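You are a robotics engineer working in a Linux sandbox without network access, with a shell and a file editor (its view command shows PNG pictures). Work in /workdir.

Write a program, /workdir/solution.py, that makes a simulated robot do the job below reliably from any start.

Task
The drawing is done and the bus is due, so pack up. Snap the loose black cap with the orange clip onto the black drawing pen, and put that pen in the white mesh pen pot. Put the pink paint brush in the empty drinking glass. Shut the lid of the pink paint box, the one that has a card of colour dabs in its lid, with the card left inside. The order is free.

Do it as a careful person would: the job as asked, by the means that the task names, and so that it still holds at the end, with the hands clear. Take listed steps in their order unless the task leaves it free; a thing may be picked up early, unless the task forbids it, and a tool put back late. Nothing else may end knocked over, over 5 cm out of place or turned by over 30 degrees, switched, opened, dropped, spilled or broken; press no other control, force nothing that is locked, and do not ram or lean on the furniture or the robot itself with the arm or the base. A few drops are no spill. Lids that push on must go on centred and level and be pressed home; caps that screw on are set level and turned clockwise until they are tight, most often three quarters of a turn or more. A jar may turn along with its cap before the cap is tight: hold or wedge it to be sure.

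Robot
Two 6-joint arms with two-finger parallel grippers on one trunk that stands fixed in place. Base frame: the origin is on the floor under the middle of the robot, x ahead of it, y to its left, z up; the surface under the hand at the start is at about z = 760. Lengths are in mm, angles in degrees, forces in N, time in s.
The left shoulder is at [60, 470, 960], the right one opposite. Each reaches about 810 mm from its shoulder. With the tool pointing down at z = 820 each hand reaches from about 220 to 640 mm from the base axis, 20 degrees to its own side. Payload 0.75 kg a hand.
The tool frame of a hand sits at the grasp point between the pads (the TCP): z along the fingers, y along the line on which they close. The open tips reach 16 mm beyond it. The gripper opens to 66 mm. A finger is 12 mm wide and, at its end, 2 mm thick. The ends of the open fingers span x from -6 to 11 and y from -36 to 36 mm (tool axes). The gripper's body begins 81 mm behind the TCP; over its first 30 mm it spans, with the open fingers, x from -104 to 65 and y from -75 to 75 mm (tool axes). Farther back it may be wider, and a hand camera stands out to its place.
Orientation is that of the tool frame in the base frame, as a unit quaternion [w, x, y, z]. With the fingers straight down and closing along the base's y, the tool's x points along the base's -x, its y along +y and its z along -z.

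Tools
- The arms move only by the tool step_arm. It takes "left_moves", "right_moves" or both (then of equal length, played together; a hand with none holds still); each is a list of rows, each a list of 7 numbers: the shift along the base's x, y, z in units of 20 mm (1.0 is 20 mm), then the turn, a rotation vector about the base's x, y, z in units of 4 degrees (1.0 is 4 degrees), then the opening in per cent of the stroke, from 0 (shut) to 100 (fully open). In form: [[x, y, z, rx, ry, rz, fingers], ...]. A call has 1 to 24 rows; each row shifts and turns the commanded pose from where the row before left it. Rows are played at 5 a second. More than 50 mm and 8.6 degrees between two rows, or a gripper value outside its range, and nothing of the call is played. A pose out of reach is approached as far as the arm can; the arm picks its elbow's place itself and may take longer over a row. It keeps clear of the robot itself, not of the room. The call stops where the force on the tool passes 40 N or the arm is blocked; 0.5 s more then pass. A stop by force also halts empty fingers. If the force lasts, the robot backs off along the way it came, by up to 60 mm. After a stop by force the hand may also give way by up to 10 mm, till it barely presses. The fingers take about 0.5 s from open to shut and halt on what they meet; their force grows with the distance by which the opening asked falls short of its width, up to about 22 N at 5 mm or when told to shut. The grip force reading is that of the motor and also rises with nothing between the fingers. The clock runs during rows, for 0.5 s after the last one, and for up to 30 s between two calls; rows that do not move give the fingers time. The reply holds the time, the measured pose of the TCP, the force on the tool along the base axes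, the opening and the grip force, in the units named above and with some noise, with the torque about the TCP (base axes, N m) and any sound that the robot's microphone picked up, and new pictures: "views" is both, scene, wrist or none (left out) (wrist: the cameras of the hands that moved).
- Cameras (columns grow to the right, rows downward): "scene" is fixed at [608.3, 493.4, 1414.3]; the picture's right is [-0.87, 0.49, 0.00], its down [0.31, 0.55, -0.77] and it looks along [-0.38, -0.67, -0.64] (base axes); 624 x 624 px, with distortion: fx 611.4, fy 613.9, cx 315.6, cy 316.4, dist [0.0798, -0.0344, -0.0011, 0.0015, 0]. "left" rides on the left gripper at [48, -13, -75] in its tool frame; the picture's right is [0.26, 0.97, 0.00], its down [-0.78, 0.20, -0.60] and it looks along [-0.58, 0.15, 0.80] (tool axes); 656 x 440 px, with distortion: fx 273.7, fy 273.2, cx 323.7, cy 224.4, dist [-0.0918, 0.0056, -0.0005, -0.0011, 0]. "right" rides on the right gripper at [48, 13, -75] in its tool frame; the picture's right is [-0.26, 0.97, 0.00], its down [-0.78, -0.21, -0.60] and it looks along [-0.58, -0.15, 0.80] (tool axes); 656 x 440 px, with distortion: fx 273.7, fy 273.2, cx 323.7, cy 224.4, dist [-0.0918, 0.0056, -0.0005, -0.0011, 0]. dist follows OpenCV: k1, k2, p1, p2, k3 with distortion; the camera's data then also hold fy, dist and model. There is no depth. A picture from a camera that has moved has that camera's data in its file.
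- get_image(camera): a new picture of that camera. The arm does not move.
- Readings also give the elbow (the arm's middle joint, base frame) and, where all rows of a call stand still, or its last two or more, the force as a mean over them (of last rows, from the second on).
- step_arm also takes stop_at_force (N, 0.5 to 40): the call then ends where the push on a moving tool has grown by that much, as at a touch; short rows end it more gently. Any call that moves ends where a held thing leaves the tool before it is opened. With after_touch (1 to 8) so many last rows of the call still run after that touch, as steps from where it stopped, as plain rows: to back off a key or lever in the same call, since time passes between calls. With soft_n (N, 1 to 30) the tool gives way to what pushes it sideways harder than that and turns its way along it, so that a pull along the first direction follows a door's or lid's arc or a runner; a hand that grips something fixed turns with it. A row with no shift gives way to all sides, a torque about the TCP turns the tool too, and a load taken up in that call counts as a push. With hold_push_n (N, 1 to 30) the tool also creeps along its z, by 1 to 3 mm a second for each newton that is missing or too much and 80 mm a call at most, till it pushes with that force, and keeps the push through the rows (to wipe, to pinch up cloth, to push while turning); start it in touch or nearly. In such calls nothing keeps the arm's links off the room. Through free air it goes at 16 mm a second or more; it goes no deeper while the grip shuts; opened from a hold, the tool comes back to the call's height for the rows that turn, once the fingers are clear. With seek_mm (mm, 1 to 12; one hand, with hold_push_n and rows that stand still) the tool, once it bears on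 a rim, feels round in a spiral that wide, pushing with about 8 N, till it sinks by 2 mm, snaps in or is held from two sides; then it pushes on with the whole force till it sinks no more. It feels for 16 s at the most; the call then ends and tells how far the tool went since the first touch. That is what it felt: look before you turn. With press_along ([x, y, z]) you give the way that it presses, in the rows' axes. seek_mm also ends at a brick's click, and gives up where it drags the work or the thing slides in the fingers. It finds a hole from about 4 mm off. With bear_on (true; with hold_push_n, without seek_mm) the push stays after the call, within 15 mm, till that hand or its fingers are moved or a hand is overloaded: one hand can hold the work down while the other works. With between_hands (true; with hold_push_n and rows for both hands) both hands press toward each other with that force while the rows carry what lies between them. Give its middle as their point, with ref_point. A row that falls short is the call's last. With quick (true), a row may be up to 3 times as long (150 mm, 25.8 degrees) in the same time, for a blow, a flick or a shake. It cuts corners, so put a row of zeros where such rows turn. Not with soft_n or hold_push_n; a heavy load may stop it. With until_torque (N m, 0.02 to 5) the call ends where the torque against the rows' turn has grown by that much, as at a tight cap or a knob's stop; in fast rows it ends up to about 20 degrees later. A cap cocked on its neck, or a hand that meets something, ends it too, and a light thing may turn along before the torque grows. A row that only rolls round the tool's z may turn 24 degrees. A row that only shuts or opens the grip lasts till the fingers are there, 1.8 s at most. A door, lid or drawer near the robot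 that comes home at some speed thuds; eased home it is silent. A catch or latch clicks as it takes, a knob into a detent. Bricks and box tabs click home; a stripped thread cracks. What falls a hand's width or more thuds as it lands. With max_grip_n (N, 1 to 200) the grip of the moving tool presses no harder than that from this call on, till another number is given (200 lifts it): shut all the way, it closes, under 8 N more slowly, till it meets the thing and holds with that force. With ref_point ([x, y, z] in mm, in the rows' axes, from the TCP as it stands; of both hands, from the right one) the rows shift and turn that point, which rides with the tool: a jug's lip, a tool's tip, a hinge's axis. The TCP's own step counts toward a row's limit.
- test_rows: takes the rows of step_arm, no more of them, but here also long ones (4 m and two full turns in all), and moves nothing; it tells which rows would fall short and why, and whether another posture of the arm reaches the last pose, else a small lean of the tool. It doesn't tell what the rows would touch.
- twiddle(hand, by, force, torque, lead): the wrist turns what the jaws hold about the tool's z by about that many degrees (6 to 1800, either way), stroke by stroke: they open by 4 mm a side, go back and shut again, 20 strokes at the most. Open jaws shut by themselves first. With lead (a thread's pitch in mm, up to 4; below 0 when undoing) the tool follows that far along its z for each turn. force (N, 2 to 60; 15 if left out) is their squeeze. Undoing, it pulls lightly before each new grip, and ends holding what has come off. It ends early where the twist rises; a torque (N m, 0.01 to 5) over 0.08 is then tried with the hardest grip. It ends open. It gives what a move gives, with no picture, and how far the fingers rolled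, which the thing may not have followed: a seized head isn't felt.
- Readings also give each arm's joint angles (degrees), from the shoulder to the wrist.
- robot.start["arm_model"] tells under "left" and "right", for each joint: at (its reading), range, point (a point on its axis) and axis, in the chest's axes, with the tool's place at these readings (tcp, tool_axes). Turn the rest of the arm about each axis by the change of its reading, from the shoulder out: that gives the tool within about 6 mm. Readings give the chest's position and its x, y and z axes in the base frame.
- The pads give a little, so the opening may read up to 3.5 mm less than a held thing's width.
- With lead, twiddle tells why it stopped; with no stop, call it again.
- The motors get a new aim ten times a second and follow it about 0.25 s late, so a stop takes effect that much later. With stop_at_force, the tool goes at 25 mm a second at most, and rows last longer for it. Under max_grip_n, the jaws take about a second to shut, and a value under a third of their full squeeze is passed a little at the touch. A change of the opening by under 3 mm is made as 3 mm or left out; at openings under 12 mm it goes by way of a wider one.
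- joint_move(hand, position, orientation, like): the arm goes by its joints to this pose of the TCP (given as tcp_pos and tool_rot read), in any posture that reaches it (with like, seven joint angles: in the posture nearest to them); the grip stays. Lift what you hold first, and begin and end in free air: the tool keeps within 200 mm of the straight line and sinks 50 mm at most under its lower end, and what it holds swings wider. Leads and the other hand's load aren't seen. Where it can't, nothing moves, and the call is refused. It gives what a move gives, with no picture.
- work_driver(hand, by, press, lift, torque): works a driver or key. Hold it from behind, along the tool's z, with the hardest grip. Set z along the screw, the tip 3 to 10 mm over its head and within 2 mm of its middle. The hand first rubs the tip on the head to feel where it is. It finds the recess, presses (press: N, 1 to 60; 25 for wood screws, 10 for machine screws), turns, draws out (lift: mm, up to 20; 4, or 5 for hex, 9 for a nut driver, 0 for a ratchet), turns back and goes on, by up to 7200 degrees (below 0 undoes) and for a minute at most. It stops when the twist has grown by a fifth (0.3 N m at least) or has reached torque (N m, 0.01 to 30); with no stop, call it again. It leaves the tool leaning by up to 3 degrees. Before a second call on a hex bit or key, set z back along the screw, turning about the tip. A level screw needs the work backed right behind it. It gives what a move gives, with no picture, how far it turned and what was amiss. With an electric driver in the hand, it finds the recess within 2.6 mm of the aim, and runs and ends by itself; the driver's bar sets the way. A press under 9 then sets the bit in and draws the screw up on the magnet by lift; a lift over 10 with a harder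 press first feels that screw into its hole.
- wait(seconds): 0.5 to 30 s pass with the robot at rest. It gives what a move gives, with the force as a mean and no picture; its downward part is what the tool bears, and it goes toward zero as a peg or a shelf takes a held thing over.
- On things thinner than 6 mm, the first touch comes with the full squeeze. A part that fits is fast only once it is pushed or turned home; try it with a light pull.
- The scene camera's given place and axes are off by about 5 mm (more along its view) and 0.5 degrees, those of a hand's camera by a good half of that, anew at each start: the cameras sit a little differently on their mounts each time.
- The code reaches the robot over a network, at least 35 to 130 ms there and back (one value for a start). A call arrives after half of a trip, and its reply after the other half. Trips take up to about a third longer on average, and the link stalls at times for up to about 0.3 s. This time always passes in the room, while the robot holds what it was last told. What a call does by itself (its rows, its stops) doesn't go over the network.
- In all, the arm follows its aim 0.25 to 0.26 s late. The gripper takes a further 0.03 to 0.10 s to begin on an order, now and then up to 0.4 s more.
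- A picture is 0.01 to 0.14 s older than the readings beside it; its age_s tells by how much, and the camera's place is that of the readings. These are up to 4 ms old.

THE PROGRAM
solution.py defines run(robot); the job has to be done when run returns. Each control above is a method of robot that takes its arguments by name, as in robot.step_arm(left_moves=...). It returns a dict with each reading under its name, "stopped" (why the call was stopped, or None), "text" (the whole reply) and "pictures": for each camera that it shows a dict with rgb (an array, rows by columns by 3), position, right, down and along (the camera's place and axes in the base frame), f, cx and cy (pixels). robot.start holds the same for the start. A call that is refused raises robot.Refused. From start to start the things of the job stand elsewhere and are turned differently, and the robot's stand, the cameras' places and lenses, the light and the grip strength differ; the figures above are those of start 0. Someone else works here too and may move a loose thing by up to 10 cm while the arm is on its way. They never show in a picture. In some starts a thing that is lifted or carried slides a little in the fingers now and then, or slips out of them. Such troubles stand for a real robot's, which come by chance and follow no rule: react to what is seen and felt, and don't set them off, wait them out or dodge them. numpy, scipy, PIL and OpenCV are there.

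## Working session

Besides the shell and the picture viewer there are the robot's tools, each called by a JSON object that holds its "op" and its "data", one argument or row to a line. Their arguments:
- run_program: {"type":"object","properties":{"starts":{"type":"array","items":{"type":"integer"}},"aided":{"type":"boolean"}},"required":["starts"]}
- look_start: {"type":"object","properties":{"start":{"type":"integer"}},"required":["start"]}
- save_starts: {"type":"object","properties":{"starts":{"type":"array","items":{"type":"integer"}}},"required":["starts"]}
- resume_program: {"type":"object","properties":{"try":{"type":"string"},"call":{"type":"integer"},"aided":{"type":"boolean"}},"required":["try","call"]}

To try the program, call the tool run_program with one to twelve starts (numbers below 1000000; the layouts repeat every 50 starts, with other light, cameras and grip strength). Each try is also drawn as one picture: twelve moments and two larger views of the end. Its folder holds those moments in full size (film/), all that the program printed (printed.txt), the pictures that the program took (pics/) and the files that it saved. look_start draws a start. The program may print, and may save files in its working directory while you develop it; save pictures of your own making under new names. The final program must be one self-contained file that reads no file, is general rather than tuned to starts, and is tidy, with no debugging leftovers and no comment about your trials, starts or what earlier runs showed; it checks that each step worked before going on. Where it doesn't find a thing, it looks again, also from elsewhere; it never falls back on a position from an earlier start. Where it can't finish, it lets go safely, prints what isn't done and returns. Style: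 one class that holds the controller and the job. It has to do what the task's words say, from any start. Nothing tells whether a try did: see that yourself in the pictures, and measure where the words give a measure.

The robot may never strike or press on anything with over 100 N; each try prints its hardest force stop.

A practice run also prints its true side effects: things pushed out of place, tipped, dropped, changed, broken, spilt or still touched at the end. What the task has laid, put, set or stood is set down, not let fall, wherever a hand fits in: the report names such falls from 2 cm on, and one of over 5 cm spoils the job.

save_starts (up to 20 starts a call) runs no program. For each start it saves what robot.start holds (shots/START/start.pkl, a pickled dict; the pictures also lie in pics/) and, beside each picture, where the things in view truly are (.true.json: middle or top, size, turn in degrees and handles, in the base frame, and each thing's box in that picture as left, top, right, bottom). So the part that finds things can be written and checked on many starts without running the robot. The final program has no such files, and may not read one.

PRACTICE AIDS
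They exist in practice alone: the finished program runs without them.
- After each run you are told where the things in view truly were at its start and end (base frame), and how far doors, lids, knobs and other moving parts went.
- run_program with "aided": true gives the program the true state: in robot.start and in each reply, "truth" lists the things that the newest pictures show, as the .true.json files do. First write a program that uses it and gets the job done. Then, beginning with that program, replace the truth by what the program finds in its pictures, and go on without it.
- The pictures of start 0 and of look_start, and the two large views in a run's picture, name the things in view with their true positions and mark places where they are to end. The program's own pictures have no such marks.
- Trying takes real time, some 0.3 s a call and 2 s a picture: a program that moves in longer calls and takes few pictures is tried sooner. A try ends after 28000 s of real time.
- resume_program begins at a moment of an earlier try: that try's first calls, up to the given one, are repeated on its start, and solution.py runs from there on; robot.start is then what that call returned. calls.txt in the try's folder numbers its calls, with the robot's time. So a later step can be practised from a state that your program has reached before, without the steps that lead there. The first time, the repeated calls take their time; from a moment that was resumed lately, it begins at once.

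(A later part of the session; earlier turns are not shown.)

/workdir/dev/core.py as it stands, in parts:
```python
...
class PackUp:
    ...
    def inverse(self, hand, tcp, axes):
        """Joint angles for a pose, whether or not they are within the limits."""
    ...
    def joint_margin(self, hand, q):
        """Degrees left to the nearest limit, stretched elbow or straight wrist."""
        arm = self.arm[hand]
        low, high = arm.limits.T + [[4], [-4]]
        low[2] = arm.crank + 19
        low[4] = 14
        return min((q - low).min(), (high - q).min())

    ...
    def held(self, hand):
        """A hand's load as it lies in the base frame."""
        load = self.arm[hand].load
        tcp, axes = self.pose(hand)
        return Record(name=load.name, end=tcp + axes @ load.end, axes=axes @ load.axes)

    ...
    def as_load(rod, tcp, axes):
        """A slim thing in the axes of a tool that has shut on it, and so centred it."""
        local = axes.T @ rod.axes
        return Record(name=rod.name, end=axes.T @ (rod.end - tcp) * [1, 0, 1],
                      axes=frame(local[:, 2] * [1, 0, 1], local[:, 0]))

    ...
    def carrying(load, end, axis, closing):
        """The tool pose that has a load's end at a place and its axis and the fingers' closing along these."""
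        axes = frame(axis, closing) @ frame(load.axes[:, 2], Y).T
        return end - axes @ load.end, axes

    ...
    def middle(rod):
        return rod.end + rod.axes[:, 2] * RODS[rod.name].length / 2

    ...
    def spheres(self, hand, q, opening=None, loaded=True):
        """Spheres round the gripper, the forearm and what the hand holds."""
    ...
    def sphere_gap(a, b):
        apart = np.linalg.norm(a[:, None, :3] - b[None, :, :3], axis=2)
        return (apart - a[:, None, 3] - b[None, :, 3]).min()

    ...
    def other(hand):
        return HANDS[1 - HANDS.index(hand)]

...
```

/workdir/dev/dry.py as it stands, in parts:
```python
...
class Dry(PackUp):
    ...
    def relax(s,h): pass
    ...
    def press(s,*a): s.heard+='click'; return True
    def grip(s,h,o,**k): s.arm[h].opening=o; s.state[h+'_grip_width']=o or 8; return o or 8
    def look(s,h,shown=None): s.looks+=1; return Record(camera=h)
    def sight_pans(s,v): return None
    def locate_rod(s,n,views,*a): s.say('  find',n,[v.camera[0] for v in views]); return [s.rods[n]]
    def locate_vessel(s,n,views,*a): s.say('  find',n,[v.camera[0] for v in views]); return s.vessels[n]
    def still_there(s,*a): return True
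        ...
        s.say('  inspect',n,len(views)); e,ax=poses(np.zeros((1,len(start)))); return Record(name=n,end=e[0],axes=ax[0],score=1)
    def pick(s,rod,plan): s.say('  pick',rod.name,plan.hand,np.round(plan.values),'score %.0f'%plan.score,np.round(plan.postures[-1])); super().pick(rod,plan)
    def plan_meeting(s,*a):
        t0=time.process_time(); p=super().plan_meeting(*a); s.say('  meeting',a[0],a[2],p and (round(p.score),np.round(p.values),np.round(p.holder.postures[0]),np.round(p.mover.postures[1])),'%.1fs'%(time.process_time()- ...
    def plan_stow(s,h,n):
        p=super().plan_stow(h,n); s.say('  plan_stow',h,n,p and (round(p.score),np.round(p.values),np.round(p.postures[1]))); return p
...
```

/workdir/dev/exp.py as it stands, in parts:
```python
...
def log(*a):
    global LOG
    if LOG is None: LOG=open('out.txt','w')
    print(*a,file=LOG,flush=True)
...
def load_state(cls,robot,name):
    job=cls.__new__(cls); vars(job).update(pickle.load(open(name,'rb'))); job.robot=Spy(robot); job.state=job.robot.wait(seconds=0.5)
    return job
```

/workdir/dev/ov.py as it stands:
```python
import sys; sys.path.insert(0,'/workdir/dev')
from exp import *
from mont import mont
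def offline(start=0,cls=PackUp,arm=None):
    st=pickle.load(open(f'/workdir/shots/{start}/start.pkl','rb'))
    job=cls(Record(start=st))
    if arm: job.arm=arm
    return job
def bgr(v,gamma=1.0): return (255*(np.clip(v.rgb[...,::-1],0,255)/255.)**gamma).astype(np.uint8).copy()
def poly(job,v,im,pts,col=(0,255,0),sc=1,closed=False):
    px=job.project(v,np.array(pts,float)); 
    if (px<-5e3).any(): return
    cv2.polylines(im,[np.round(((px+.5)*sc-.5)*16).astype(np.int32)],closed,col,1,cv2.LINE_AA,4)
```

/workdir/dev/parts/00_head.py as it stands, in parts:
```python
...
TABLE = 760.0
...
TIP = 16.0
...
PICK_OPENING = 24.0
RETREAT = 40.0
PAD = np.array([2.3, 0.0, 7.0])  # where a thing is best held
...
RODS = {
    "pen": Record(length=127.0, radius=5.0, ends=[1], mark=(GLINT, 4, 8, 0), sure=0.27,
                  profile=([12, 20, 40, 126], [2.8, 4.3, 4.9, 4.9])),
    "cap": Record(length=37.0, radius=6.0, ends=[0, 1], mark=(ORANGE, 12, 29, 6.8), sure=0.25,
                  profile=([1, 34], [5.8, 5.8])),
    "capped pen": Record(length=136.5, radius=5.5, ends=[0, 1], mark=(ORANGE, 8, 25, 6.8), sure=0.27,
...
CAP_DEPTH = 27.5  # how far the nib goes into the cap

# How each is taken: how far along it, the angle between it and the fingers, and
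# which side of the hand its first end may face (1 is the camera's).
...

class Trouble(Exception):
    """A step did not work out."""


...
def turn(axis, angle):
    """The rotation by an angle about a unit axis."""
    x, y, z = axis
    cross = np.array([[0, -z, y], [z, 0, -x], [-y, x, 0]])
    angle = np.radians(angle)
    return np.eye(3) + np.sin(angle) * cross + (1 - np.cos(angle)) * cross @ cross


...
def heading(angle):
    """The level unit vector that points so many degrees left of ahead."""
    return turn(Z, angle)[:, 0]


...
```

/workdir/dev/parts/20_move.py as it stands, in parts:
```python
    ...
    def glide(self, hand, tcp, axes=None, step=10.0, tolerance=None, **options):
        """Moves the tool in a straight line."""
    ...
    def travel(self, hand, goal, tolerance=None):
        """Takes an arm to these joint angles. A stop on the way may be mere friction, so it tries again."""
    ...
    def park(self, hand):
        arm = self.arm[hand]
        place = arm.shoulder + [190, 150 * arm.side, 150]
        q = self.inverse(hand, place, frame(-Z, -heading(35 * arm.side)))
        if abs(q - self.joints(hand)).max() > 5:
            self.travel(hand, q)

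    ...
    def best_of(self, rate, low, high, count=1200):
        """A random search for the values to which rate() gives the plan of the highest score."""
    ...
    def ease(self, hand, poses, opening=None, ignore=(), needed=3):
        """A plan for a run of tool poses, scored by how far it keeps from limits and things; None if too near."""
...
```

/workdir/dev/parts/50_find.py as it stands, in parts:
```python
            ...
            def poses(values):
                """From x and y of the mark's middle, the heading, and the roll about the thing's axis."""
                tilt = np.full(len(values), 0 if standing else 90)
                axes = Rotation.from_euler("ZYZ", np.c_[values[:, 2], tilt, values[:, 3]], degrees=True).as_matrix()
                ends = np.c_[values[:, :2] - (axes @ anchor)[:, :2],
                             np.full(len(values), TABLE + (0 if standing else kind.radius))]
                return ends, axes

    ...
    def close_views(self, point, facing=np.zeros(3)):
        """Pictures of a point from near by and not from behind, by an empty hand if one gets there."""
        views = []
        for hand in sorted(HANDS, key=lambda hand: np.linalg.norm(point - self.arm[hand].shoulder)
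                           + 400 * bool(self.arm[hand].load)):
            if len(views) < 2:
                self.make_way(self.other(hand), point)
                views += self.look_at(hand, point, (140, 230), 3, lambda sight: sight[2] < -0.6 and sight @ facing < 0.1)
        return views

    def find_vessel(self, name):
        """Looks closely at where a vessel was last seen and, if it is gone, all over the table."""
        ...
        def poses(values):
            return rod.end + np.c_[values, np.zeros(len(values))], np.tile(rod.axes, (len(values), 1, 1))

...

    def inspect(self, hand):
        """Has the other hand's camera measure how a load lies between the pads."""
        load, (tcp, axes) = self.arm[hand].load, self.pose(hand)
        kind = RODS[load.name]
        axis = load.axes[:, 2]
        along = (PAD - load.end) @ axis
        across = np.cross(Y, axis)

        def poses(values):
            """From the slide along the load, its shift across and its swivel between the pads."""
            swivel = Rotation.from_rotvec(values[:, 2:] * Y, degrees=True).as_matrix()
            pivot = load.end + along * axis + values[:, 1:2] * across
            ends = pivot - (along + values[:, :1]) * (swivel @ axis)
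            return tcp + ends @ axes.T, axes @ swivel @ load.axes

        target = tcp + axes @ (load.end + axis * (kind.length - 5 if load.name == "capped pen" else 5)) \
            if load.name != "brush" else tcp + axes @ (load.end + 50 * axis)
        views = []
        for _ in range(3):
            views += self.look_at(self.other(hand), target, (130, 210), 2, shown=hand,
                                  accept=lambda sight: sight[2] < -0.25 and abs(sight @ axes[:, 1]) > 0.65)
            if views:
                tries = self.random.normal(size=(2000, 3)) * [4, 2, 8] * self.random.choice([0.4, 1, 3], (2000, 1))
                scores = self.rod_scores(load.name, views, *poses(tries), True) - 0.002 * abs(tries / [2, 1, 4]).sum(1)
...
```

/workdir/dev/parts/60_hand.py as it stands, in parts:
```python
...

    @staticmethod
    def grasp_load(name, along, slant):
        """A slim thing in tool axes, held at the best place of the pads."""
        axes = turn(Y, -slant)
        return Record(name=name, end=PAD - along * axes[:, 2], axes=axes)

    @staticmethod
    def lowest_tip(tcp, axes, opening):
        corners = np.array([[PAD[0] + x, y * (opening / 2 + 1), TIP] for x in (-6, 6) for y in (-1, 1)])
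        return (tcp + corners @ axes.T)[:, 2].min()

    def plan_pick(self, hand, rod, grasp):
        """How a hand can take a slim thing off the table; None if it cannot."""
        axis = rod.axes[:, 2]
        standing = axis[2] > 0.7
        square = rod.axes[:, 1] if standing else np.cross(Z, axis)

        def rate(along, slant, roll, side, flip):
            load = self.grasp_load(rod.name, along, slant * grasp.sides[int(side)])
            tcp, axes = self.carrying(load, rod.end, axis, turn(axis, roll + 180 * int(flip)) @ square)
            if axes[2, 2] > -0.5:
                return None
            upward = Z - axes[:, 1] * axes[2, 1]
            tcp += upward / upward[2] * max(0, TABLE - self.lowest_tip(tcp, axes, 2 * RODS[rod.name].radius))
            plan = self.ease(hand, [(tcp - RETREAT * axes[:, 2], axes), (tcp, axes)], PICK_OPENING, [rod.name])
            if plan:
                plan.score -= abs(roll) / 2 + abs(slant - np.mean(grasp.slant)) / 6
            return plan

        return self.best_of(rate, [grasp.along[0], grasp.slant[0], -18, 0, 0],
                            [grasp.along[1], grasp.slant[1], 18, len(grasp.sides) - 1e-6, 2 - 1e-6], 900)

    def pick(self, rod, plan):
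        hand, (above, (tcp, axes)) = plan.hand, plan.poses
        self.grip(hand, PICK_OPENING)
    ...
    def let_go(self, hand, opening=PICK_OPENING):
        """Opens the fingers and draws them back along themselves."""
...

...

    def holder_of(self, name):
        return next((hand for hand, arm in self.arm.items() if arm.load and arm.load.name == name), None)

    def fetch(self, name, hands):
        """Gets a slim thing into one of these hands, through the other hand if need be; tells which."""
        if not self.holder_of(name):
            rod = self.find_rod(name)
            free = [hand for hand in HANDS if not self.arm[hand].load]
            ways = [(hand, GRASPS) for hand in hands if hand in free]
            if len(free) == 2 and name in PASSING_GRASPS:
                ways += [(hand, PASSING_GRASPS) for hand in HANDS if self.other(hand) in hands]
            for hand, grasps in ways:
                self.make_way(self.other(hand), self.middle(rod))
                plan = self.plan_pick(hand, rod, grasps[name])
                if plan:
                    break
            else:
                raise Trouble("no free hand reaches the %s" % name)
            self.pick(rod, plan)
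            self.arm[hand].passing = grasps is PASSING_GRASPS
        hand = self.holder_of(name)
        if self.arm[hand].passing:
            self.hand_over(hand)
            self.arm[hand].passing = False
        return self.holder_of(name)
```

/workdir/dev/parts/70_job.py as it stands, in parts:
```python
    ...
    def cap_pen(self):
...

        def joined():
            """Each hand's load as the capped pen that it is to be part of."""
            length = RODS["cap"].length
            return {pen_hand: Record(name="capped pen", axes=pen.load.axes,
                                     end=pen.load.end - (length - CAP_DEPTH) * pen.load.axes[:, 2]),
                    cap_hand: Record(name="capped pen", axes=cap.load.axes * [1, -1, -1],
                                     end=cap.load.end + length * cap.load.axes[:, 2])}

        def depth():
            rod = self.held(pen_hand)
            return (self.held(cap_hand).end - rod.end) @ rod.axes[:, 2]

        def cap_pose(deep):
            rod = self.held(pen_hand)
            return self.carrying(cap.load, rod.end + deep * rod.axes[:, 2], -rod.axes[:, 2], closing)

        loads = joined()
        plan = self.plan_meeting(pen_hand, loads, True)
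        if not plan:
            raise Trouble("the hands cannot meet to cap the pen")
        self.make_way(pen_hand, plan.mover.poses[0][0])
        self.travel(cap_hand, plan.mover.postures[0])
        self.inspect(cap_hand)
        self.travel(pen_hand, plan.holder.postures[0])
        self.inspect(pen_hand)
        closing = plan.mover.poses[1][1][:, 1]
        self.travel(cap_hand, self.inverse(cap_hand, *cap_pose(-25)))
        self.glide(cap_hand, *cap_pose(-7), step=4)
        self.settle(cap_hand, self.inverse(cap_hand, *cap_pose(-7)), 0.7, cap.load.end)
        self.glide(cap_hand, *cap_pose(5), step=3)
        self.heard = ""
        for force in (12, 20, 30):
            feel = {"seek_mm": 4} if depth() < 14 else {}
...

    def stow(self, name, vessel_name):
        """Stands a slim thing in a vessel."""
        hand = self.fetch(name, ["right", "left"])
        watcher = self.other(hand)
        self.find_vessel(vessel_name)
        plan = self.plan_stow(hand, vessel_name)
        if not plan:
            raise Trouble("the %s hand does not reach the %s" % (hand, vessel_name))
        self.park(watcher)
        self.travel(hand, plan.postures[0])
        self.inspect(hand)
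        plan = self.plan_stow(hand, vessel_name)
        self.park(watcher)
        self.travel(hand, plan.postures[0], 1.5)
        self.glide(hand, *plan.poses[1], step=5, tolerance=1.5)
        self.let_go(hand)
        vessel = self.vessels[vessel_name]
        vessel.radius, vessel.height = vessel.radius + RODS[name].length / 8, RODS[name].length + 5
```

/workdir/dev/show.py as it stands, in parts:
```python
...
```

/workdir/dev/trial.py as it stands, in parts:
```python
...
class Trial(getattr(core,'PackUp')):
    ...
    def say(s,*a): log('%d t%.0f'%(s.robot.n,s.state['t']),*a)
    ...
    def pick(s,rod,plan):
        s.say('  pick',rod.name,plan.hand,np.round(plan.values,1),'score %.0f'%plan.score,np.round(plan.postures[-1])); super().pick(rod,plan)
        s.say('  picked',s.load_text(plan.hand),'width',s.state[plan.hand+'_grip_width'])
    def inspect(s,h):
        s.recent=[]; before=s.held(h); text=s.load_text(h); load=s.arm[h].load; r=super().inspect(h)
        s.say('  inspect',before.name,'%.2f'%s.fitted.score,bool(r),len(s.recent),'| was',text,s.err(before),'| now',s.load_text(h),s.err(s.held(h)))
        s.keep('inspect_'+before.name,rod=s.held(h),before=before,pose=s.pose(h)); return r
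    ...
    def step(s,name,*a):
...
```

```bash
cd /workdir/dev; export OMP_NUM_THREADS=1; python3 - <<'E'
from sub import sub
s=open('parts/00_head.py').read()
a=s.index('# How each is taken'); b=s.index('class Trouble')
s=s[:a]+'''# The ways to hold each: how far along it, and the angle between it and the
# fingers, which is positive where its first end is on the camera's side.
GRASPS = {"pen": [((50, 54), (52, 72))],
          "cap": [((24, 25), (128, 165)), ((24, 25), (-128, -165))],
          "capped pen": [((112, 120), (112, 150)), ((112, 120), (-112, -150)),
                         ((16, 24), (30, 68)), ((16, 24), (-30, -68))],
          "brush": [((118, 130), (85, 120)), ((118, 130), (-85, -120))]}
# The same for a hand that takes a thing only to pass it on.
PASSING_GRASPS = {"pen": [((98, 108), (80, 125)), ((98, 108), (-80, -125))],
                  "capped pen": [((60, 76), (60, 120)), ((60, 76), (-60, -120))],
                  "brush": [((55, 70), (55, 100)), ((55, 70), (-55, -100))]}


'''+s[b:]
open('parts/00_head.py','w').write(s)
s=open('parts/60_hand.py').read()
a=s.index('    @staticmethod\n    def grasp_load'); b=s.index('    def pick(')
s=s[:a]+'''    @staticmethod
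    def grasp_load(name, grasps, choice, along, slant):
        """A slim thing in tool axes, at the best place of the pads. Three numbers
        from 0 to 1 choose one of the grasps and the values within its ranges."""
        alongs, slants = grasps[min(int(choice * len(grasps)), len(grasps) - 1)]
        axes = turn(Y, -np.interp(slant, [0, 1], slants))
        return Record(name=name, end=PAD - np.interp(along, [0, 1], alongs) * axes[:, 2], axes=axes)

    @staticmethod
    def lowest_tip(tcp, axes, opening):
        corners = np.array([[PAD[0] + x, y * (opening / 2 + 1), TIP] for x in (-6, 6) for y in (-1, 1)])
        return (tcp + corners @ axes.T)[:, 2].min()

    def plan_pick(self, hand, rod, grasps):
        """How a hand can take a slim thing off the table; None if it cannot."""
        axis = rod.axes[:, 2]
        standing = axis[2] > 0.7
        square = rod.axes[:, 1] if standing else np.cross(Z, axis)

        def rate(choice, along, slant, roll, flip):
            load = self.grasp_load(rod.name, grasps, choice, along, slant)
            tcp, axes = self.carrying(load, rod.end, axis, turn(axis, roll + 180 * (flip > 0)) @ square)
            if axes[2, 2] > -0.5:
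                return None
            upward = Z - axes[:, 1] * axes[2, 1]
            tcp += upward / upward[2] * max(0, TABLE - self.lowest_tip(tcp, axes, 2 * RODS[rod.name].radius))
            plan = self.ease(hand, [(tcp - RETREAT * axes[:, 2], axes), (tcp, axes)], PICK_OPENING, [rod.name])
            if plan:
                plan.score -= abs(roll) / 2 + 5 * abs(slant - 0.5)
            return plan

        return self.best_of(rate, [0, 0, 0, -18, -1], [1, 1, 1, 18, 1], 900)

'''+s[b:]
a=s.index('    def plan_meeting'); b=s.index('    def holder_of')
s=s[:a]+'''    def plan_meeting(self, holder, held, second_load, capping):
        """Postures in which both hands have hold of one slim thing, low over the table.

        To cap the pen, the thing is upright and the second hand comes down along
        it, closing across the first so that neither part can swivel away. Else
        the second hand comes along its own fingers, open.
        """
        mover = self.other(holder)
        length = RODS[held.name].length

        def rate(x, y, z, yaw, tilt, spin, twist, *grasp):
            axis = turn(Z, yaw) @ turn(Y, tilt)[:, 2]
            end = np.array([x, y, z + abs(axis[2]) * length / 2]) - axis * length / 2
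            closing = turn(axis, spin) @ heading(yaw + 90)
            pose = self.carrying(held, end, axis, closing)
            if self.joint_margin(holder, self.inverse(holder, *pose)) < 6:
                return None
            skew = 0.45 * (abs(twist) - 90) * capping
            load = second_load(*grasp)
            tcp, axes = self.carrying(load, end, axis,
                                      turn(axis, np.sign(twist) * (90 + skew) if capping else twist) @ closing)
            back = -axis * (CAP_DEPTH + 25) if capping else -axes[:, 2] * RETREAT
            second = self.ease(mover, [(tcp + back, axes), (tcp, axes), (tcp - 0.3 * capping * back, axes)],
                               PICK_OPENING, ["arm"], 15)
            first = second and self.ease(holder, [pose, (pose[0] - RETREAT * pose[1][:, 2], pose[1])],
                                         PICK_OPENING, ["arm"], 15)
            if not first:
                return None
            gap = min(self.sphere_gap(self.spheres(holder, a, 20, False), self.spheres(mover, b, 20, False))
                      for a, b in itertools.product(first.postures, second.postures[:2]))
            if gap < 6:
                return None
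            over_box = np.clip(y - self.box.place[1] + 140, 0, 100)
            score = (first.score + second.score + min(gap, 18) - (z - TABLE) / 12 - over_box / 15 - abs(skew) / 8
                     - capping * (180 - tilt) / 4 - max(self.lane.front + 50 - x, 0) / 5)
            return Record(score=score, holder=first, mover=second, load=load)

        return self.best_of(rate, [self.lane.front - 10, -120, TABLE + 25, -180, 155 if capping else 40, -180, -180, 0, 0, 0],
                            [self.lane.front + 110, 150, TABLE + 200, 180, 180 if capping else 140, 180, 180, 1, 1, 1], 9000)

    def hand_over(self, giver):
        """Passes a load to the other hand, which takes it as GRASPS tells."""
        taker, name = self.other(giver), self.arm[giver].load.name
        plan = self.plan_meeting(giver, self.arm[giver].load,
                                 lambda *grasp: self.grasp_load(name, GRASPS[name], *grasp), False)
        if not plan:
            raise Trouble("the hands cannot meet to pass the %s on" % name)
        self.park(taker)
        self.travel(giver, plan.holder.postures[0])
        self.inspect(giver, plan.mover.poses[1][0])
        rod = self.held(giver)
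        tcp, axes = self.carrying(plan.load, rod.end, rod.axes[:, 2], plan.mover.poses[1][1][:, 1])
        self.grip(taker, PICK_OPENING)
        self.travel(taker, self.inverse(taker, tcp - RETREAT * axes[:, 2], axes), 1.5)
        self.glide(taker, tcp, axes, step=5, tolerance=1)
        self.relax(taker)
        if self.grip(taker, 0) < 2.5:
            self.let_go(taker)
            raise Trouble("the %s hand missed the %s" % (taker, name))
        self.arm[taker].load, self.arm[taker].passing = self.as_load(rod, *self.pose(taker)), False
        self.let_go(giver)

'''+s[b:]
s=s.replace('''            self.hand_over(hand)
            self.arm[hand].passing = False
''','''            self.hand_over(hand)
''')
open('parts/60_hand.py','w').write(s)
s=open('parts/50_find.py').read()
a=s.index('        target = tcp + axes @ (load.end'); b=s.index('        views = []\n        for _ in range(3)')
s=s[:a]+s[b:]
s=s.replace('''    def inspect(self, hand):
        """Has the other hand's camera measure how a load lies between the pads."""''','''    def inspect(self, hand, target):
        """Has the other hand's camera, aimed at a point, measure how a load lies between the pads."""''')
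open('parts/50_find.py','w').write(s)
s=open('parts/70_job.py').read()
a=s.index('        def joined():'); b=s.index('        def depth():')
s=s[:a]+s[b:]
s=s.replace('''        loads = joined()
        plan = self.plan_meeting(pen_hand, loads, True)
''','''        plan = self.plan_meeting(pen_hand, self.capped(pen.load), lambda *_: self.capped(cap.load), True)
''')
s=s.replace('self.inspect(cap_hand)','self.inspect(cap_hand, self.held(cap_hand).end)').replace('self.inspect(pen_hand)','self.inspect(pen_hand, self.held(pen_hand).end)')
a=s.index('        loads = joined()'); b=s.index('    def plan_stow')
s=s[:a]+'''        cap.load = self.capped(cap.load)
        self.homes["capped pen"] = self.homes["pen"]
        self.let_go(pen_hand)

    @staticmethod
    def capped(part):
        """The capped pen that the pen or the cap is to be a part of."""
        length = RODS["cap"].length
        if part.name == "pen":
            return Record(name="capped pen", axes=part.axes, end=part.end - (length - CAP_DEPTH) * part.axes[:, 2])
        return Record(name="capped pen", axes=part.axes * [1, -1, -1], end=part.end + length * part.axes[:, 2])

'''+s[b:]
a=s.index('    def stow(')
s=s[:a]+'''    def stow(self, name, vessel_name):
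        """Stands a slim thing in a vessel."""
        hand = self.fetch(name, ["right", "left"])
        if not self.plan_stow(hand, vessel_name):
            self.hand_over(hand)
            hand = self.other(hand)
        watcher = self.other(hand)
        self.find_vessel(vessel_name)
        plan = self.plan_stow(hand, vessel_name)
        if not plan:
            raise Trouble("the %s hand does not reach the %s" % (hand, vessel_name))
        self.park(watcher)
        self.travel(hand, plan.postures[0])
        self.inspect(hand, self.middle(self.held(hand)))
        plan = self.plan_stow(hand, vessel_name)
        self.park(watcher)
        self.travel(hand, plan.postures[0], 1.5)
        self.glide(hand, *plan.poses[1], step=5, tolerance=1.5)
        self.let_go(hand)
        vessel = self.vessels[vessel_name]
        vessel.radius, vessel.height = vessel.radius + RODS[name].length / 8, RODS[name].length + 5

'''
open('parts/70_job.py','w').write(s)
s=open('dry.py').read()
s=s.replace("a[0],a[2],p and","a[0],a[3],p and").replace("np.round(plan.values),'score","np.round(plan.values,1),'score").replace("np.round(p.values),np.round(p.holder","np.round(p.values[:7]),np.round(p.holder")
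open('dry.py','w').write(s)
s=open('trial.py').read()
s=s.replace("def inspect(s,h):","def inspect(s,h,*a):").replace("super().inspect(h)","super().inspect(h,*a)")
open('trial.py','w').write(s)
E
./build.sh; time python3 dry.py v 0 2 1 16
```

```text
0 box [400.  80.]: OK  rows 1392 looks 28 cpu 44
  find pen ['r', 'r', 'r']
  pick pen right [  0.1   0.    1.  -12.3  -0.1] score 12 [ 38.  41.  88.  13.  32. -64.]
  find cap ['l', 'l', 'l']
  pick cap left [ 0.4  0.9  0.7  0.1 -0.6] score 21 [ 51.  47.  73.  25.  42. -55.]
  meeting right True (95, array([ 396.,  -58.,  792., -117.,  178.,   35.,  -86.]), array([  63.,   29.,  119., -132.,   47.,  -25.]), array([56., 40., 60.,  6., 53., -9.])) 13.8s
  inspect cap 2
  inspect pen 2
  plan_stow left pot None
  meeting left False (93, array([388., -70., 818., -91., 108., 179., 180.]), array([45., 36., 88., 60., 36., 92.]), array([ 30.,  30., 113.,  83.,  43.,  53.])) 9.6s
  inspect capped pen 2
  find pot ['l', 'l', 'l']
  plan_stow right pot (52, array([62., 17.,  0.]), array([ 28.,  39.,  75.,  38.,  37., -59.]))
  inspect capped pen 2
  plan_stow right pot (52, array([ 6., 17., -1.]), array([ 40.,  39.,  75., -37.,  37.,  58.]))
  find brush ['r', 'r', 'r']
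  pick brush right [0.8 0.  0.  8.7 0.5] score 14 [ 35.  25. 117. -13.  32. -65.]
  plan_stow right glass (47, array([ -47.,   17., -180.]), array([ 47.,  41.,  97., -79.,  84., -43.]))
  find glass ['r', 'r', 'r']
  plan_stow right glass (47, array([-25.,  17., 180.]), array([ 46.,  33., 114., -99.,  69., -33.]))
  plan_stow right glass (47, array([   4.,   17., -180.]), array([  37.,   26.,  131., -143.,   59.,  -14.]))
2 box [400. 230.]: OK  rows 1514 looks 30 cpu 43
  find pen ['l', 'l', 'l']
  pick pen left [ 0.1  1.   0.8 -0.  -0.3] score 36 [ 34.  47.  77.  31.  45. 104.]
  meeting left False (96, array([393.,   2., 785.,  75.,  97.,  -3., -43.]), array([41., 41., 87., 43., 42., 85.]), array([ 67.,  44.,  89., -70.,  41.,  33.])) 9.6s
  inspect pen 2
  find cap ['l', 'l', 'l']
  pick cap left [ 1.   1.   1.  -0.  -0.6] score 32 [ 50.  45.  74. -10.  73. -36.]
  meeting right True (92, array([ 410.,   33.,  785., -115.,  180.,   38.,  160.]), array([  67.,   41.,   94., -110.,   39.,  -47.]), array([ 47.,  37.,  64.,  12.,  69., 129.])) 15.1s
  inspect cap 2
  inspect pen 2
  plan_stow left pot (52, array([134.,  17.,  30.]), array([  45.,   43.,   62.,  -10.,   45., -145.]))
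  find pot ['r', 'r', 'r']
  plan_stow left pot (52, array([146.,  17.,  14.]), array([  47.,   43.,   62.,  -15.,   45., -145.]))
  inspect capped pen 2
  plan_stow left pot (52, array([142.,  18., -34.]), array([ 41.,  43.,  62.,  10.,  45., 142.]))
  find brush ['r', 'r', 'r']
  pick brush right [ 0.2  0.   0.  -8.  -0.9] score 27 [54. 50. 66. -9. 59.  5.]
  plan_stow right glass (52, array([70., 17.,  0.]), array([  26.,   41.,   95.,  118.,   49., -141.]))
  find glass ['l', 'l', 'l']
  plan_stow right glass (52, array([ 6., 18.,  1.]), array([  51.,   41.,   94., -117.,   50.,  140.]))
  inspect brush 2
  plan_stow right glass (52, array([74., 17.,  0.]), array([  25.,   42.,   92.,  112.,   52., -137.]))
1 box [450.  80.]: OK  rows 1265 looks 28 cpu 44
  find pen ['r', 'r', 'r']
  pick pen right [  0.2   0.7   1.  -16.   -0.1] score 17 [ 35.  46.  77.  10.  34. -64.]
  find cap ['l', 'l', 'l']
  pick cap left [ 0.4  0.8  0.7  0.1 -0.7] score 14 [ 47.  54.  59.  23.  50. -55.]
  meeting right True (93, array([441., -52., 785., -62., 172.,  47., -87.]), array([ 37.,  33., 111., 128.,  39.,  24.]), array([ 59.,  43.,  58., -20.,  52.,  49.])) 15.1s
  inspect cap 2
  inspect pen 2
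  plan_stow left pot None
  meeting left False (95, array([ 442.,  -60.,  797.,  -87.,  110.,  172., -180.]), array([ 41.,  43.,  78.,  54.,  42., 103.]), array([28., 42., 88., 57., 53., 78.])) 9.1s
  inspect capped pen 2
  find pot ['l', 'l', 'l']
  plan_stow right pot (51, array([102.,  16., -31.]), array([ 24.,  44.,  72.,  64.,  37., -96.]))
  inspect capped pen 2
  plan_stow right pot (51, array([110.,  15., -38.]), array([  23.,   44.,   74.,   68.,   38., -102.]))
  find brush ['r', 'r', 'r']
  pick brush right [ 0.2  0.   0.5  0.  -1. ] score 40 [ 44.  40.  87. -15.  55. -76.]
  plan_stow right glass (52, array([-64.,  17.,  -6.]), array([ 26.,  41.,  81., -62.,  80., 119.]))
  find glass ['r', 'r', 'r']
  plan_stow right glass (52, array([-66.,  17.,  11.]), array([ 26.,  33.,  97., -72.,  65., 127.]))
  plan_stow right glass (52, array([-50.,  17.,  16.]), array([ 23.,  25., 112., -93.,  46., 135.]))
16 box [450. 280.]: OK  rows 1353 looks 28 cpu 44
  find pen ['l', 'l', 'l']
  pick pen left [ 0.1  1.   0.7 -5.9 -0.7] score 33 [ 29.  47.  75.  24.  44. 103.]
  meeting left False (94, array([450.,  15., 802.,  95., 107.,  10., -55.]), array([34., 43., 81., 51., 50., 97.]), array([ 60.,  44.,  77., -51.,  36., -14.])) 9.7s
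  inspect pen 2
  find cap ['l', 'l', 'l']
  pick cap left [ 0.6  0.2  1.   0.  -1. ] score 32 [ 42.  45.  75. -12.  71. -43.]
  meeting right True (92, array([456.,  31., 785., -99., 173.,  56., 128.]), array([  63.,   44.,   86., -103.,   37.,  -61.]), array([ 42.,  39.,  63.,  17.,  64., 135.])) 13.6s
  inspect cap 2
  inspect pen 2
  plan_stow left pot (51, array([140.,  19.,  27.]), array([  40.,   44.,   61.,  -10.,   43., -145.]))
  find pot ['r', 'r', 'r']
  plan_stow left pot (51, array([143.,  19.,  24.]), array([  41.,   44.,   62.,  -12.,   42., -145.]))
  inspect capped pen 2
  plan_stow left pot (51, array([143.,  20., -28.]), array([ 36.,  44.,  62.,  12.,  42., 143.]))
  find brush ['r', 'r', 'r']
  pick brush right [ 0.8  0.   0.2 10.8  0.3] score 33 [  44.   44.   79.    6.   48. -109.]
  plan_stow right glass (52, array([  -9.,   17., -180.]), array([  44.,   35.,  104., -106.,   51.,  -43.]))
  find glass ['l', 'l', 'l']
  plan_stow right glass (52, array([ -17.,   17., -180.]), array([ 46.,  37.,  97., -95.,  58., -48.]))
  plan_stow right glass (52, array([  -8.,   17., -180.]), array([  44.,   34.,  104., -107.,   51.,  -42.]))
real	1m28.990s
user	2m56.131s
sys	0m0.081s
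```

{"op": "resume_program", "data": {
  "try": "019_start0",
  "call": 104,
  "aided": true
}}

```text
start 0: the program ran to its end; ended at 720 s after 256 calls; force stops 0; side effects: none; picture: runs/022_start0/film.png
truly, at the start (base frame, mm): black drawing pen middle [480.0, -103.0, 765.0], turned 0.0 degrees; pen pot middle [560.0, -130.0, 809.0], turned -90.0 degrees; round paint brush middle [390.0, -248.0, 763.0], turned -69.0 degrees; drinking glass middle [484.0, -276.0, 813.0], turned 173.0 degrees; new paint box lid middle [489.0, 80.0, 836.0], turned to 112.7 degrees (shut 0.0, open 185.0); new umber paint pan middle [375.0, 92.0, 775.0], turned -90.0 degrees; new olive paint pan middle [375.0, 74.0, 775.0], turned -90.0 degrees; new sap green paint pan middle [375.0, 111.0, 775.0], turned -90.0 degrees; new sepia paint pan middle [375.0, 55.0, 775.0], turned -90.0 degrees; new sienna paint pan middle [375.0, 130.0, 775.0], turned -90.0 degrees; colour swatch card middle [487.0, 80.0, 834.0], turned -90.0 degrees; new slate paint pan middle [375.0, 37.0, 775.0], turned -90.0 degrees; new indigo paint pan middle [396.0, 92.0, 775.0], turned -90.0 degrees; new turquoise paint pan middle [396.0, 74.0, 775.0], turned -90.0 degrees; new black paint pan middle [375.0, 18.0, 775.0], turned -90.0 degrees; new sky blue paint pan middle [396.0, 111.0, 775.0], turned -90.0 degrees
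truly, at the end (base frame, mm): black drawing pen middle [576.0, -129.0, 830.0], turned 159.0 degrees; pen pot middle [561.0, -129.0, 809.0], turned -90.0 degrees; round paint brush middle [390.0, -248.0, 763.0], turned -69.0 degrees; drinking glass middle [484.0, -276.0, 813.0], turned 173.0 degrees; new paint box lid middle [399.0, 81.0, 788.0], turned to -0.0 degrees (shut 0.0, open 185.0); desk lamp plug middle [390.0, -410.0, 772.0], turned -90.0 degrees; black pen cap middle [550.0, -137.0, 783.0], turned -48.0 degrees; desk lamp cord middle [340.0, -531.0, 767.0]; pocket journal middle [676.0, -434.0, 767.0], turned 110.0 degrees; new paint box middle [400.0, 81.0, 771.0], turned -90.0 degrees; glass water jug middle [459.0, 447.0, 873.0], turned -90.0 degrees; top sketchbook page middle [775.0, -170.0, 773.0], turned to -0.0 degrees (shut 0.0, open 178.0); spiral sketchbook middle [776.0, -175.0, 770.0], turned 102.0 degrees; used paint box lid middle [645.0, 68.0, 773.0], turned to 183.2 degrees (shut 0.0, open 185.0); used sand paint pan middle [728.0, 18.0, 775.0], turned 90.0 degrees; pocket journal cover middle [724.0, -564.0, 767.0], turned to 180.0 degrees (shut 0.0, open 180.0)
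truly, parts that move: new paint box lid turns from 0 (shut) to 185 (open) degrees: 112.7 at the start, -0 to 112.7 on the way, -0 at the end; used paint box lid turns from 0 (shut) to 185 (open) degrees: 183.2 at the start, 183.2 to 183.2 on the way, 183.2 at the end; top sketchbook page turns from 0 (shut) to 178 (open) degrees: -0 at the start, -0 to -0 on the way, -0 at the end; pocket journal cover turns from 0 (shut) to 180 (open) degrees: 180 at the start, 180 to 180 on the way, 180 at the end; desk lamp switch slides from 0 (shut) to 2 (open) mm: -0 at the start, -0 to -0 on the way, -0 at the end; travel journal cover turns from 0 (shut) to 174 (open) degrees: 135 at the start, 135 to 135 on the way, 135 at the end
```

```bash
cd /workdir; cat runs/022_start0/out.txt | cut -c1-260
```

```text
13 t220 found pen 0.35 err [ 0.2 -0.6  0. ] tilt 90/90 3 views
13 t220   pick pen right [  0.9   0.8   1.  -12.8  -0.7] score 11 [ 38.  40.  88.  12.  31. -62.]
18 t231   hover True 0.51 [0.5 1.3 0. ]
22 t237   picked along 55.1 off 6.9 slant 71.6 width 8.5
34 t263 found cap 0.27 err [0.3 1.1 0.5] tilt 0/0 3 views
35 t266   pick cap left [ 0.2  1.   1.  -4.  -0.2] score 15 [ 55.  50.  64.   5.  52. -20.]
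40 t279   hover True 0.16 [-3.4 -1.2  0. ]
49 t289   picked along 25.5 off -1.8 slant 165.0 width 11.3
49 t289   meeting (93, array([387., -63., 785., -89., 170.,  52., -88.,   1.,   1.,   0.]), array([  60.,   27.,  123., -143.,   40.,  -28.]), array([57., 41., 59.,  4., 57.,  4.])) 13.1s
57 t317   inspect cap 0.36 True 2 | was along 25.5 off -1.8 slant 165.0 err [ 0.7  3.2 -7.5] tilt 10/11 | now along 17.8 off -5.4 slant -162.4 err [ 4.2 -0.9 10.8] tilt 42/11
65 t335   inspect pen 0.18 True 2 | was along 55.1 off 6.9 slant 71.6 err [-0.6 -3.6  2.5] tilt 10/9 | now along 53.8 off 10.6 slant 67.4 err [2.4 1.1 1.5] tilt 8/9
67 t345 TROUBLE cap_pen a straight move is out of reach
67 t345   meeting (89, array([ 399.,  -60.,  785.,  -43.,  157.,   11., -112.,    1.,    0.,    1.]), array([33., 41., 78., 49., 69., 63.]), array([54., 39., 66., 17., 51., 88.])) 13.1s
78 t390   inspect cap 0.48 True 2 | was along 17.8 off -5.4 slant -162.4 err [6.1 7.6 2.5] tilt 23/38 | now along 22.6 off -4.1 slant 173.1 err [-0.1  0.3  4. ] tilt 33/38
87 t412   inspect pen 0.15 True 2 | was along 53.8 off 10.6 slant 67.4 err [-1.5  1.5  2.5] tilt 23/23 | now along 51.9 off 8.9 slant 67.4 err [-0.2  0.4  0.3] tilt 23/23
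  [call 97 t 435.6 ] the left tool went since the first touch: [5.7, -7.7, -8.0] | heard: snap | stopped in row 2 (left hand): it sank and bears again, or is held from two sides; the commanded pose is now the measured one
100 t438   let go right pen [767.0, 888.0] err [ 0.   1.2 -0.1] tilt 24/25
104 t441   after ([410.0, -82.0, 831.0], 25, [771.0, 891.0])
104 t441 DONE cap_pen
state saved at call 104 t 441.2
104 t441   plan_stow left None
104 t441   meeting (95, array([392., -73., 797., -90., 117., 150.,  32.,   0.,   0.,   0.]), array([43., 40., 90., 82., 41., 98.]), array([  32.,   31.,  113.,   87.,   38., -132.])) 6.7s
114 t472   inspect capped pen 0.33 True 2 | was along 14.4 off -4.1 slant -6.9 err [-2.1  6.2 -2.9] tilt 62/69 | now along 13.6 off -4.9 slant -12.9 err [2.3 1.7 2.4] tilt 68/69
131 t493   let go left capped pen [813.0, 868.0] err [2.2 1.7 2.4] tilt 68/69
135 t497   after ([397.0, -86.0, 842.0], 69, [814.0, 869.0])
147 t525 found pot 0.43 [0. 1.] 3 views
147 t525   plan_stow right (52, array([ -1.,  17., 180.]), array([ 45.,  39.,  83., -71.,  38., -82.]))
159 t563   inspect capped pen 0.27 True 2 | was along 110.2 off 6.3 slant -109.6 err [-5.   1.2  1.8] tilt 17/164 | now along 109.5 off 12.7 slant -111.1 err [ 2.8 -0.  -4.6] tilt 16/164
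159 t563   plan_stow right (52, array([ -8.,  17., 178.]), array([ 47.,  41.,  78., -63.,  48., -84.]))
174 t586   let go right capped pen [773.0, 897.0] err [ 2.7 -1.1 -4.4] tilt 17/162
178 t590   after ([576.0, -129.0, 830.0], 150, [772.0, 889.0])
178 t590 DONE stow capped pen pot
state saved at call 178 t 590.0
190 t617 found brush 0.71 err [ 0.4 -0.2  0.8] tilt 0/1 3 views
190 t617   pick brush right [ 0.1  0.   0.   9.  -0.1] score 13 [ 34.  24. 117. -13.  31. 115.]
199 t627   hover True 0.68 [ 0.2 -1.4  0. ]
204 t634 TROUBLE stow the right hand missed the brush
215 t654 found brush 0.73 err [ 1.  -1.4  0.8] tilt 0/1 3 views
215 t654   pick brush right [1.  0.  0.  8.5 0.3] score 15 [ 34.  24. 117. -13.  32. -66.]
224 t667   hover True 0.70 [ 0.1 -0.6  0. ]
229 t674 TROUBLE stow the right hand missed the brush
241 t697 found brush 0.73 err [ 1.2 -1.7  0.8] tilt 0/1 3 views
241 t697   pick brush right [0.8 0.  0.  8.6 0.7] score 14 [ 34.  24. 117. -13.  32. -66.]
251 t713   hover True 0.71 [ 0.1 -0.4  0. ]
256 t720 TROUBLE stow the right hand missed the brush
```

View /workdir/runs/022_start0/film.png

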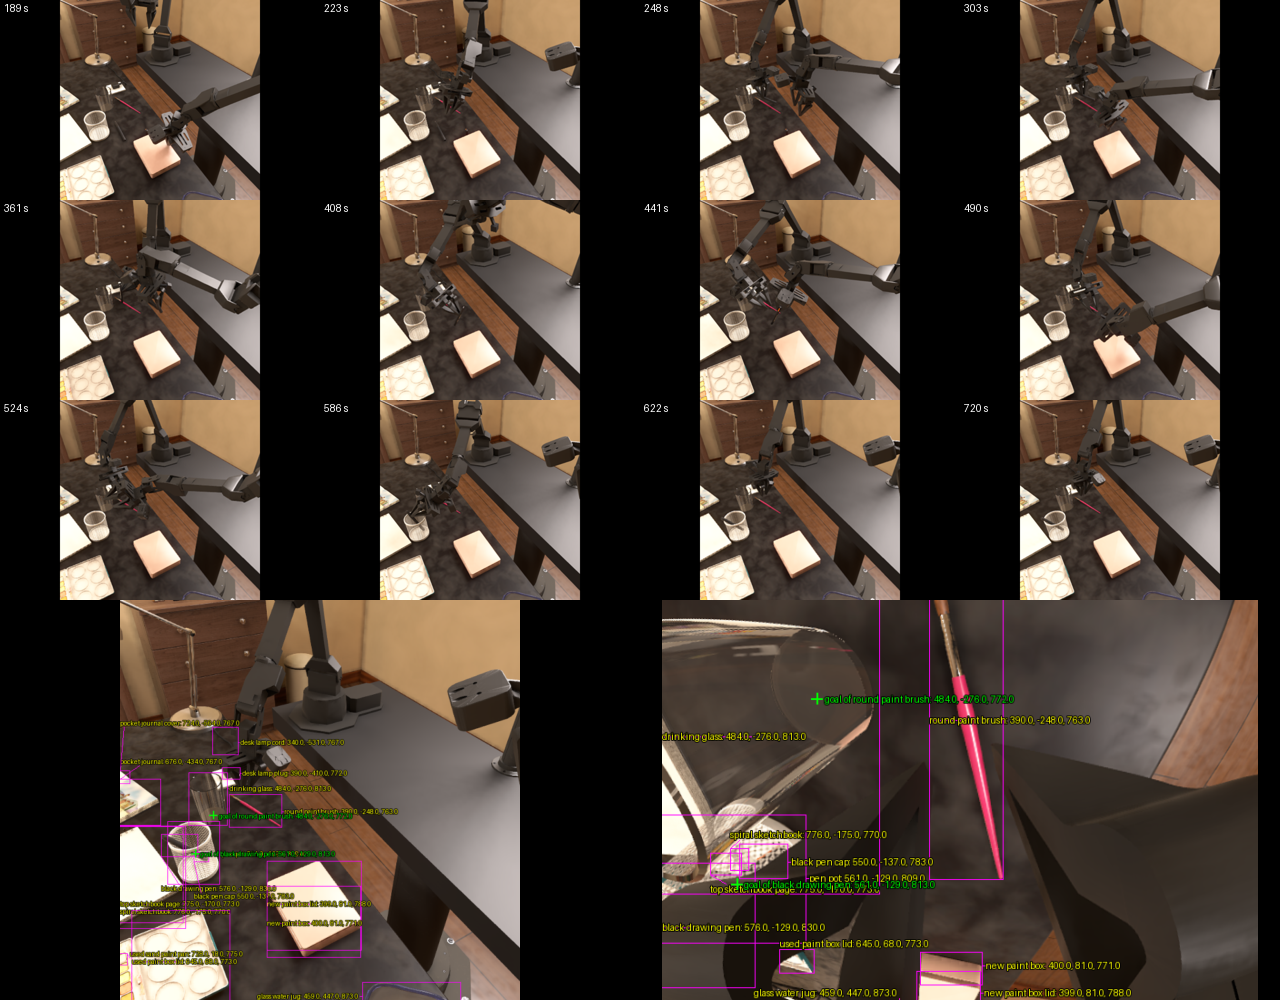

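```bash
cd /workdir/dev; ls ../runs/022_start0/*.pkl | xargs -n1 basename | tr '\n' ' '; python3 show.py ../view/a.png 0.75 ../runs/022_start0/v05* ../runs/022_start0/v06* ../runs/022_start0/v07*; sed -n 196,205p ../runs/022_start0/calls.txt | cut -c1-300
python3 - <<'E'
s=open('/workdir/dev/trial.py').read()
s=s.replace("    def inspect(s,h","""    def grip(s,h,o,**k):
        t0,a=s.pose(h); w=super().grip(h,o,**k)
        if o<20: t1,a=s.pose(h); s.say('    grip',h,o,'->',w,'tip z %.1f -> %.1f'%((t0+a@[2.3,0,16])[2]-TABLE,(t1+a@[2.3,0,16])[2]-TABLE),s.state[h+'_contact_force'],s.state[h+'_grip_force'])
        return w
    def inspect(s,h""")
open('/workdir/dev/trial.py','w').write(s)
E
cat > ../solution.py <<'E'
import sys; sys.path.insert(0,'/workdir/dev')
from trial import *
def run(robot):
    job=load_state(Trial,robot,'/workdir/runs/022_start0/stowcappedpenpot.state')
    job.step('stow','brush','glass')
E
```

```text
v01_find_pen.pkl v02_hover_pen.pkl v03_find_cap.pkl v04_hover_cap.pkl v05_inspect_cap.pkl v06_inspect_pen.pkl v07_inspect_cap.pkl v08_inspect_pen.pkl v09_inspect_cappedpen.pkl v10_find_pot.pkl v11_inspect_cappedpen.pkl v12_find_brush.pkl v13_hover_brush.pkl v14_find_brush.pkl v15_hover_brush.pkl v16_find_brush.pkl v17_hover_brush.pkl 196 425.4 s step_arm
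197 426.1 s step_arm
198 426.9 s step_arm
199 427.6 s step_arm
200 429.2 s step_arm
201 435.6 s step_arm
202 436.5 s step_arm
203 437.5 s step_arm
204 437.5 s get_image
205 438.3 s step_arm
```

View /workdir/view/a.png

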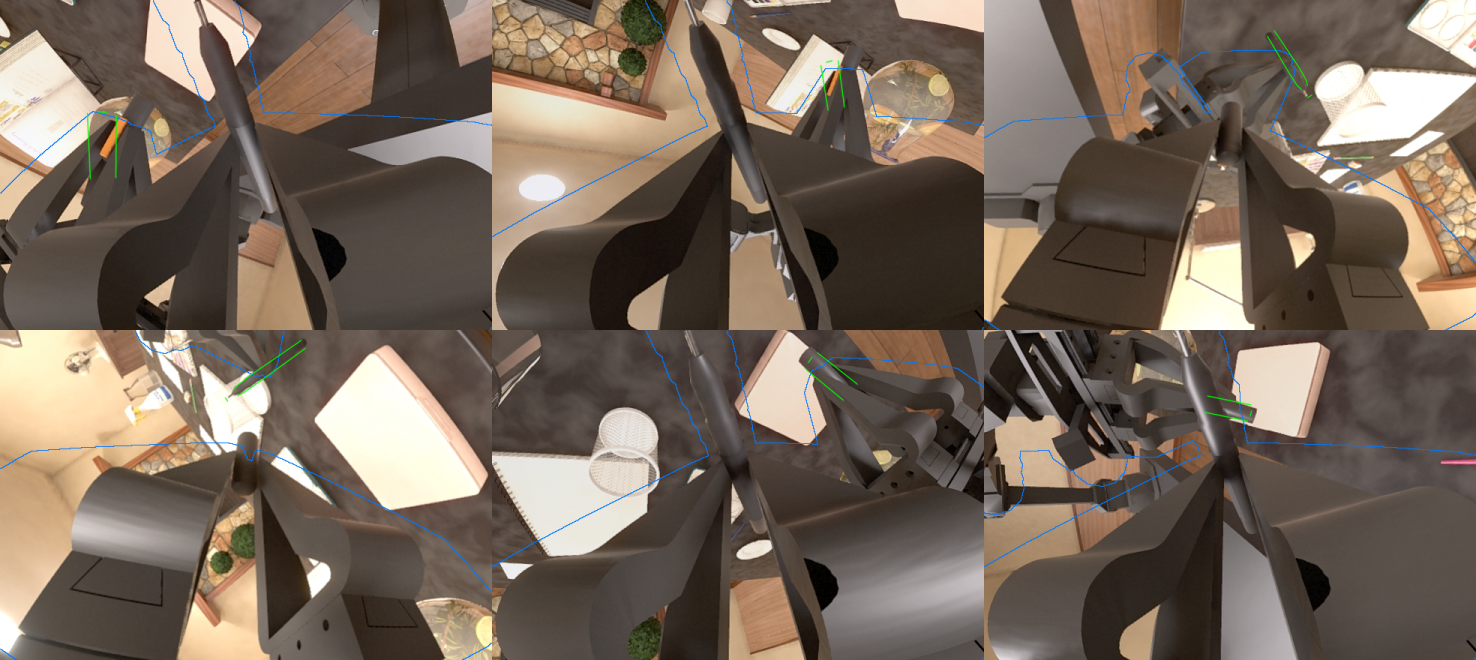

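```bash
cd /workdir; cat > solution.py <<'E'
import sys; sys.path.insert(0,'/workdir/dev')
from trial import *
def run(robot):
    job=load_state(Trial,robot,'/workdir/runs/022_start0/stowcappedpenpot.state')
    try: job.fetch('brush',['right'])
    except Trouble as e: log(e)
    log(job.robot.last.keys()); log([t for t in job.robot.last.get('truth',[]) if 'brush' in t['name']])
    job.robot.get_image(camera='scene')
    log([t for t in job.robot.last.get('truth',[]) if 'pen' in t['name'] or 'brush' in t['name']])
E
```

```text
(no output)
```

{"op": "resume_program", "data": {
  "try": "022_start0",
  "call": 282,
  "aided": true
}}

```text
start 0: the program ran to its end; ended at 636 s after 28 calls; force stops 0; side effects: none; picture: runs/023_start0/film.png
truly, at the start (base frame, mm): black drawing pen middle [480.0, -103.0, 765.0], turned 0.0 degrees; pen pot middle [560.0, -130.0, 809.0], turned -90.0 degrees; round paint brush middle [390.0, -248.0, 763.0], turned -69.0 degrees; drinking glass middle [484.0, -276.0, 813.0], turned 173.0 degrees; new paint box lid middle [489.0, 80.0, 836.0], turned to 112.7 degrees (shut 0.0, open 185.0); new umber paint pan middle [375.0, 92.0, 775.0], turned -90.0 degrees; new olive paint pan middle [375.0, 74.0, 775.0], turned -90.0 degrees; new sap green paint pan middle [375.0, 111.0, 775.0], turned -90.0 degrees; new sepia paint pan middle [375.0, 55.0, 775.0], turned -90.0 degrees; new sienna paint pan middle [375.0, 130.0, 775.0], turned -90.0 degrees; colour swatch card middle [487.0, 80.0, 834.0], turned -90.0 degrees; new slate paint pan middle [375.0, 37.0, 775.0], turned -90.0 degrees; new indigo paint pan middle [396.0, 92.0, 775.0], turned -90.0 degrees; new turquoise paint pan middle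 [396.0, 74.0, 775.0], turned -90.0 degrees; new black paint pan middle [375.0, 18.0, 775.0], turned -90.0 degrees; new sky blue paint pan middle [396.0, 111.0, 775.0], turned -90.0 degrees
truly, at the end (base frame, mm): black drawing pen middle [420.0, -115.0, 765.0], turned -153.0 degrees; pen pot middle [561.0, -129.0, 809.0], turned -90.0 degrees; round paint brush middle [390.0, -248.0, 763.0], turned -69.0 degrees; drinking glass middle [484.0, -276.0, 813.0], turned 173.0 degrees; new paint box lid middle [399.0, 81.0, 788.0], turned to -0.0 degrees (shut 0.0, open 185.0); desk lamp plug middle [390.0, -410.0, 772.0], turned -90.0 degrees; black pen cap middle [477.0, -38.0, 766.0], turned 13.0 degrees; desk lamp cord middle [340.0, -531.0, 767.0]; pocket journal middle [676.0, -434.0, 767.0], turned 110.0 degrees; glass water jug middle [459.0, 447.0, 873.0], turned -90.0 degrees; new paint box middle [400.0, 81.0, 771.0], turned -90.0 degrees; top sketchbook page middle [775.0, -170.0, 773.0], turned to -0.0 degrees (shut 0.0, open 178.0); spiral sketchbook middle [776.0, -175.0, 770.0], turned 102.0 degrees; used paint box lid middle [645.0, 68.0, 773.0], turned to 183.2 degrees (shut 0.0, open 185.0); pocket journal cover middle [724.0, -564.0, 767.0], turned to 180.0 degrees (shut 0.0, open 180.0); used sand paint pan middle [728.0, 18.0, 775.0], turned 90.0 degrees
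truly, parts that move: new paint box lid turns from 0 (shut) to 185 (open) degrees: 112.7 at the start, -0 to 112.7 on the way, -0 at the end; used paint box lid turns from 0 (shut) to 185 (open) degrees: 183.2 at the start, 183.2 to 183.2 on the way, 183.2 at the end; top sketchbook page turns from 0 (shut) to 178 (open) degrees: -0 at the start, -0 to -0 on the way, -0 at the end; pocket journal cover turns from 0 (shut) to 180 (open) degrees: 180 at the start, 180 to 180 on the way, 180 at the end; desk lamp switch slides from 0 (shut) to 2 (open) mm: -0 at the start, -0 to -0 on the way, -0 at the end; travel journal cover turns from 0 (shut) to 174 (open) degrees: 135 at the start, 135 to 135 on the way, 135 at the end
```

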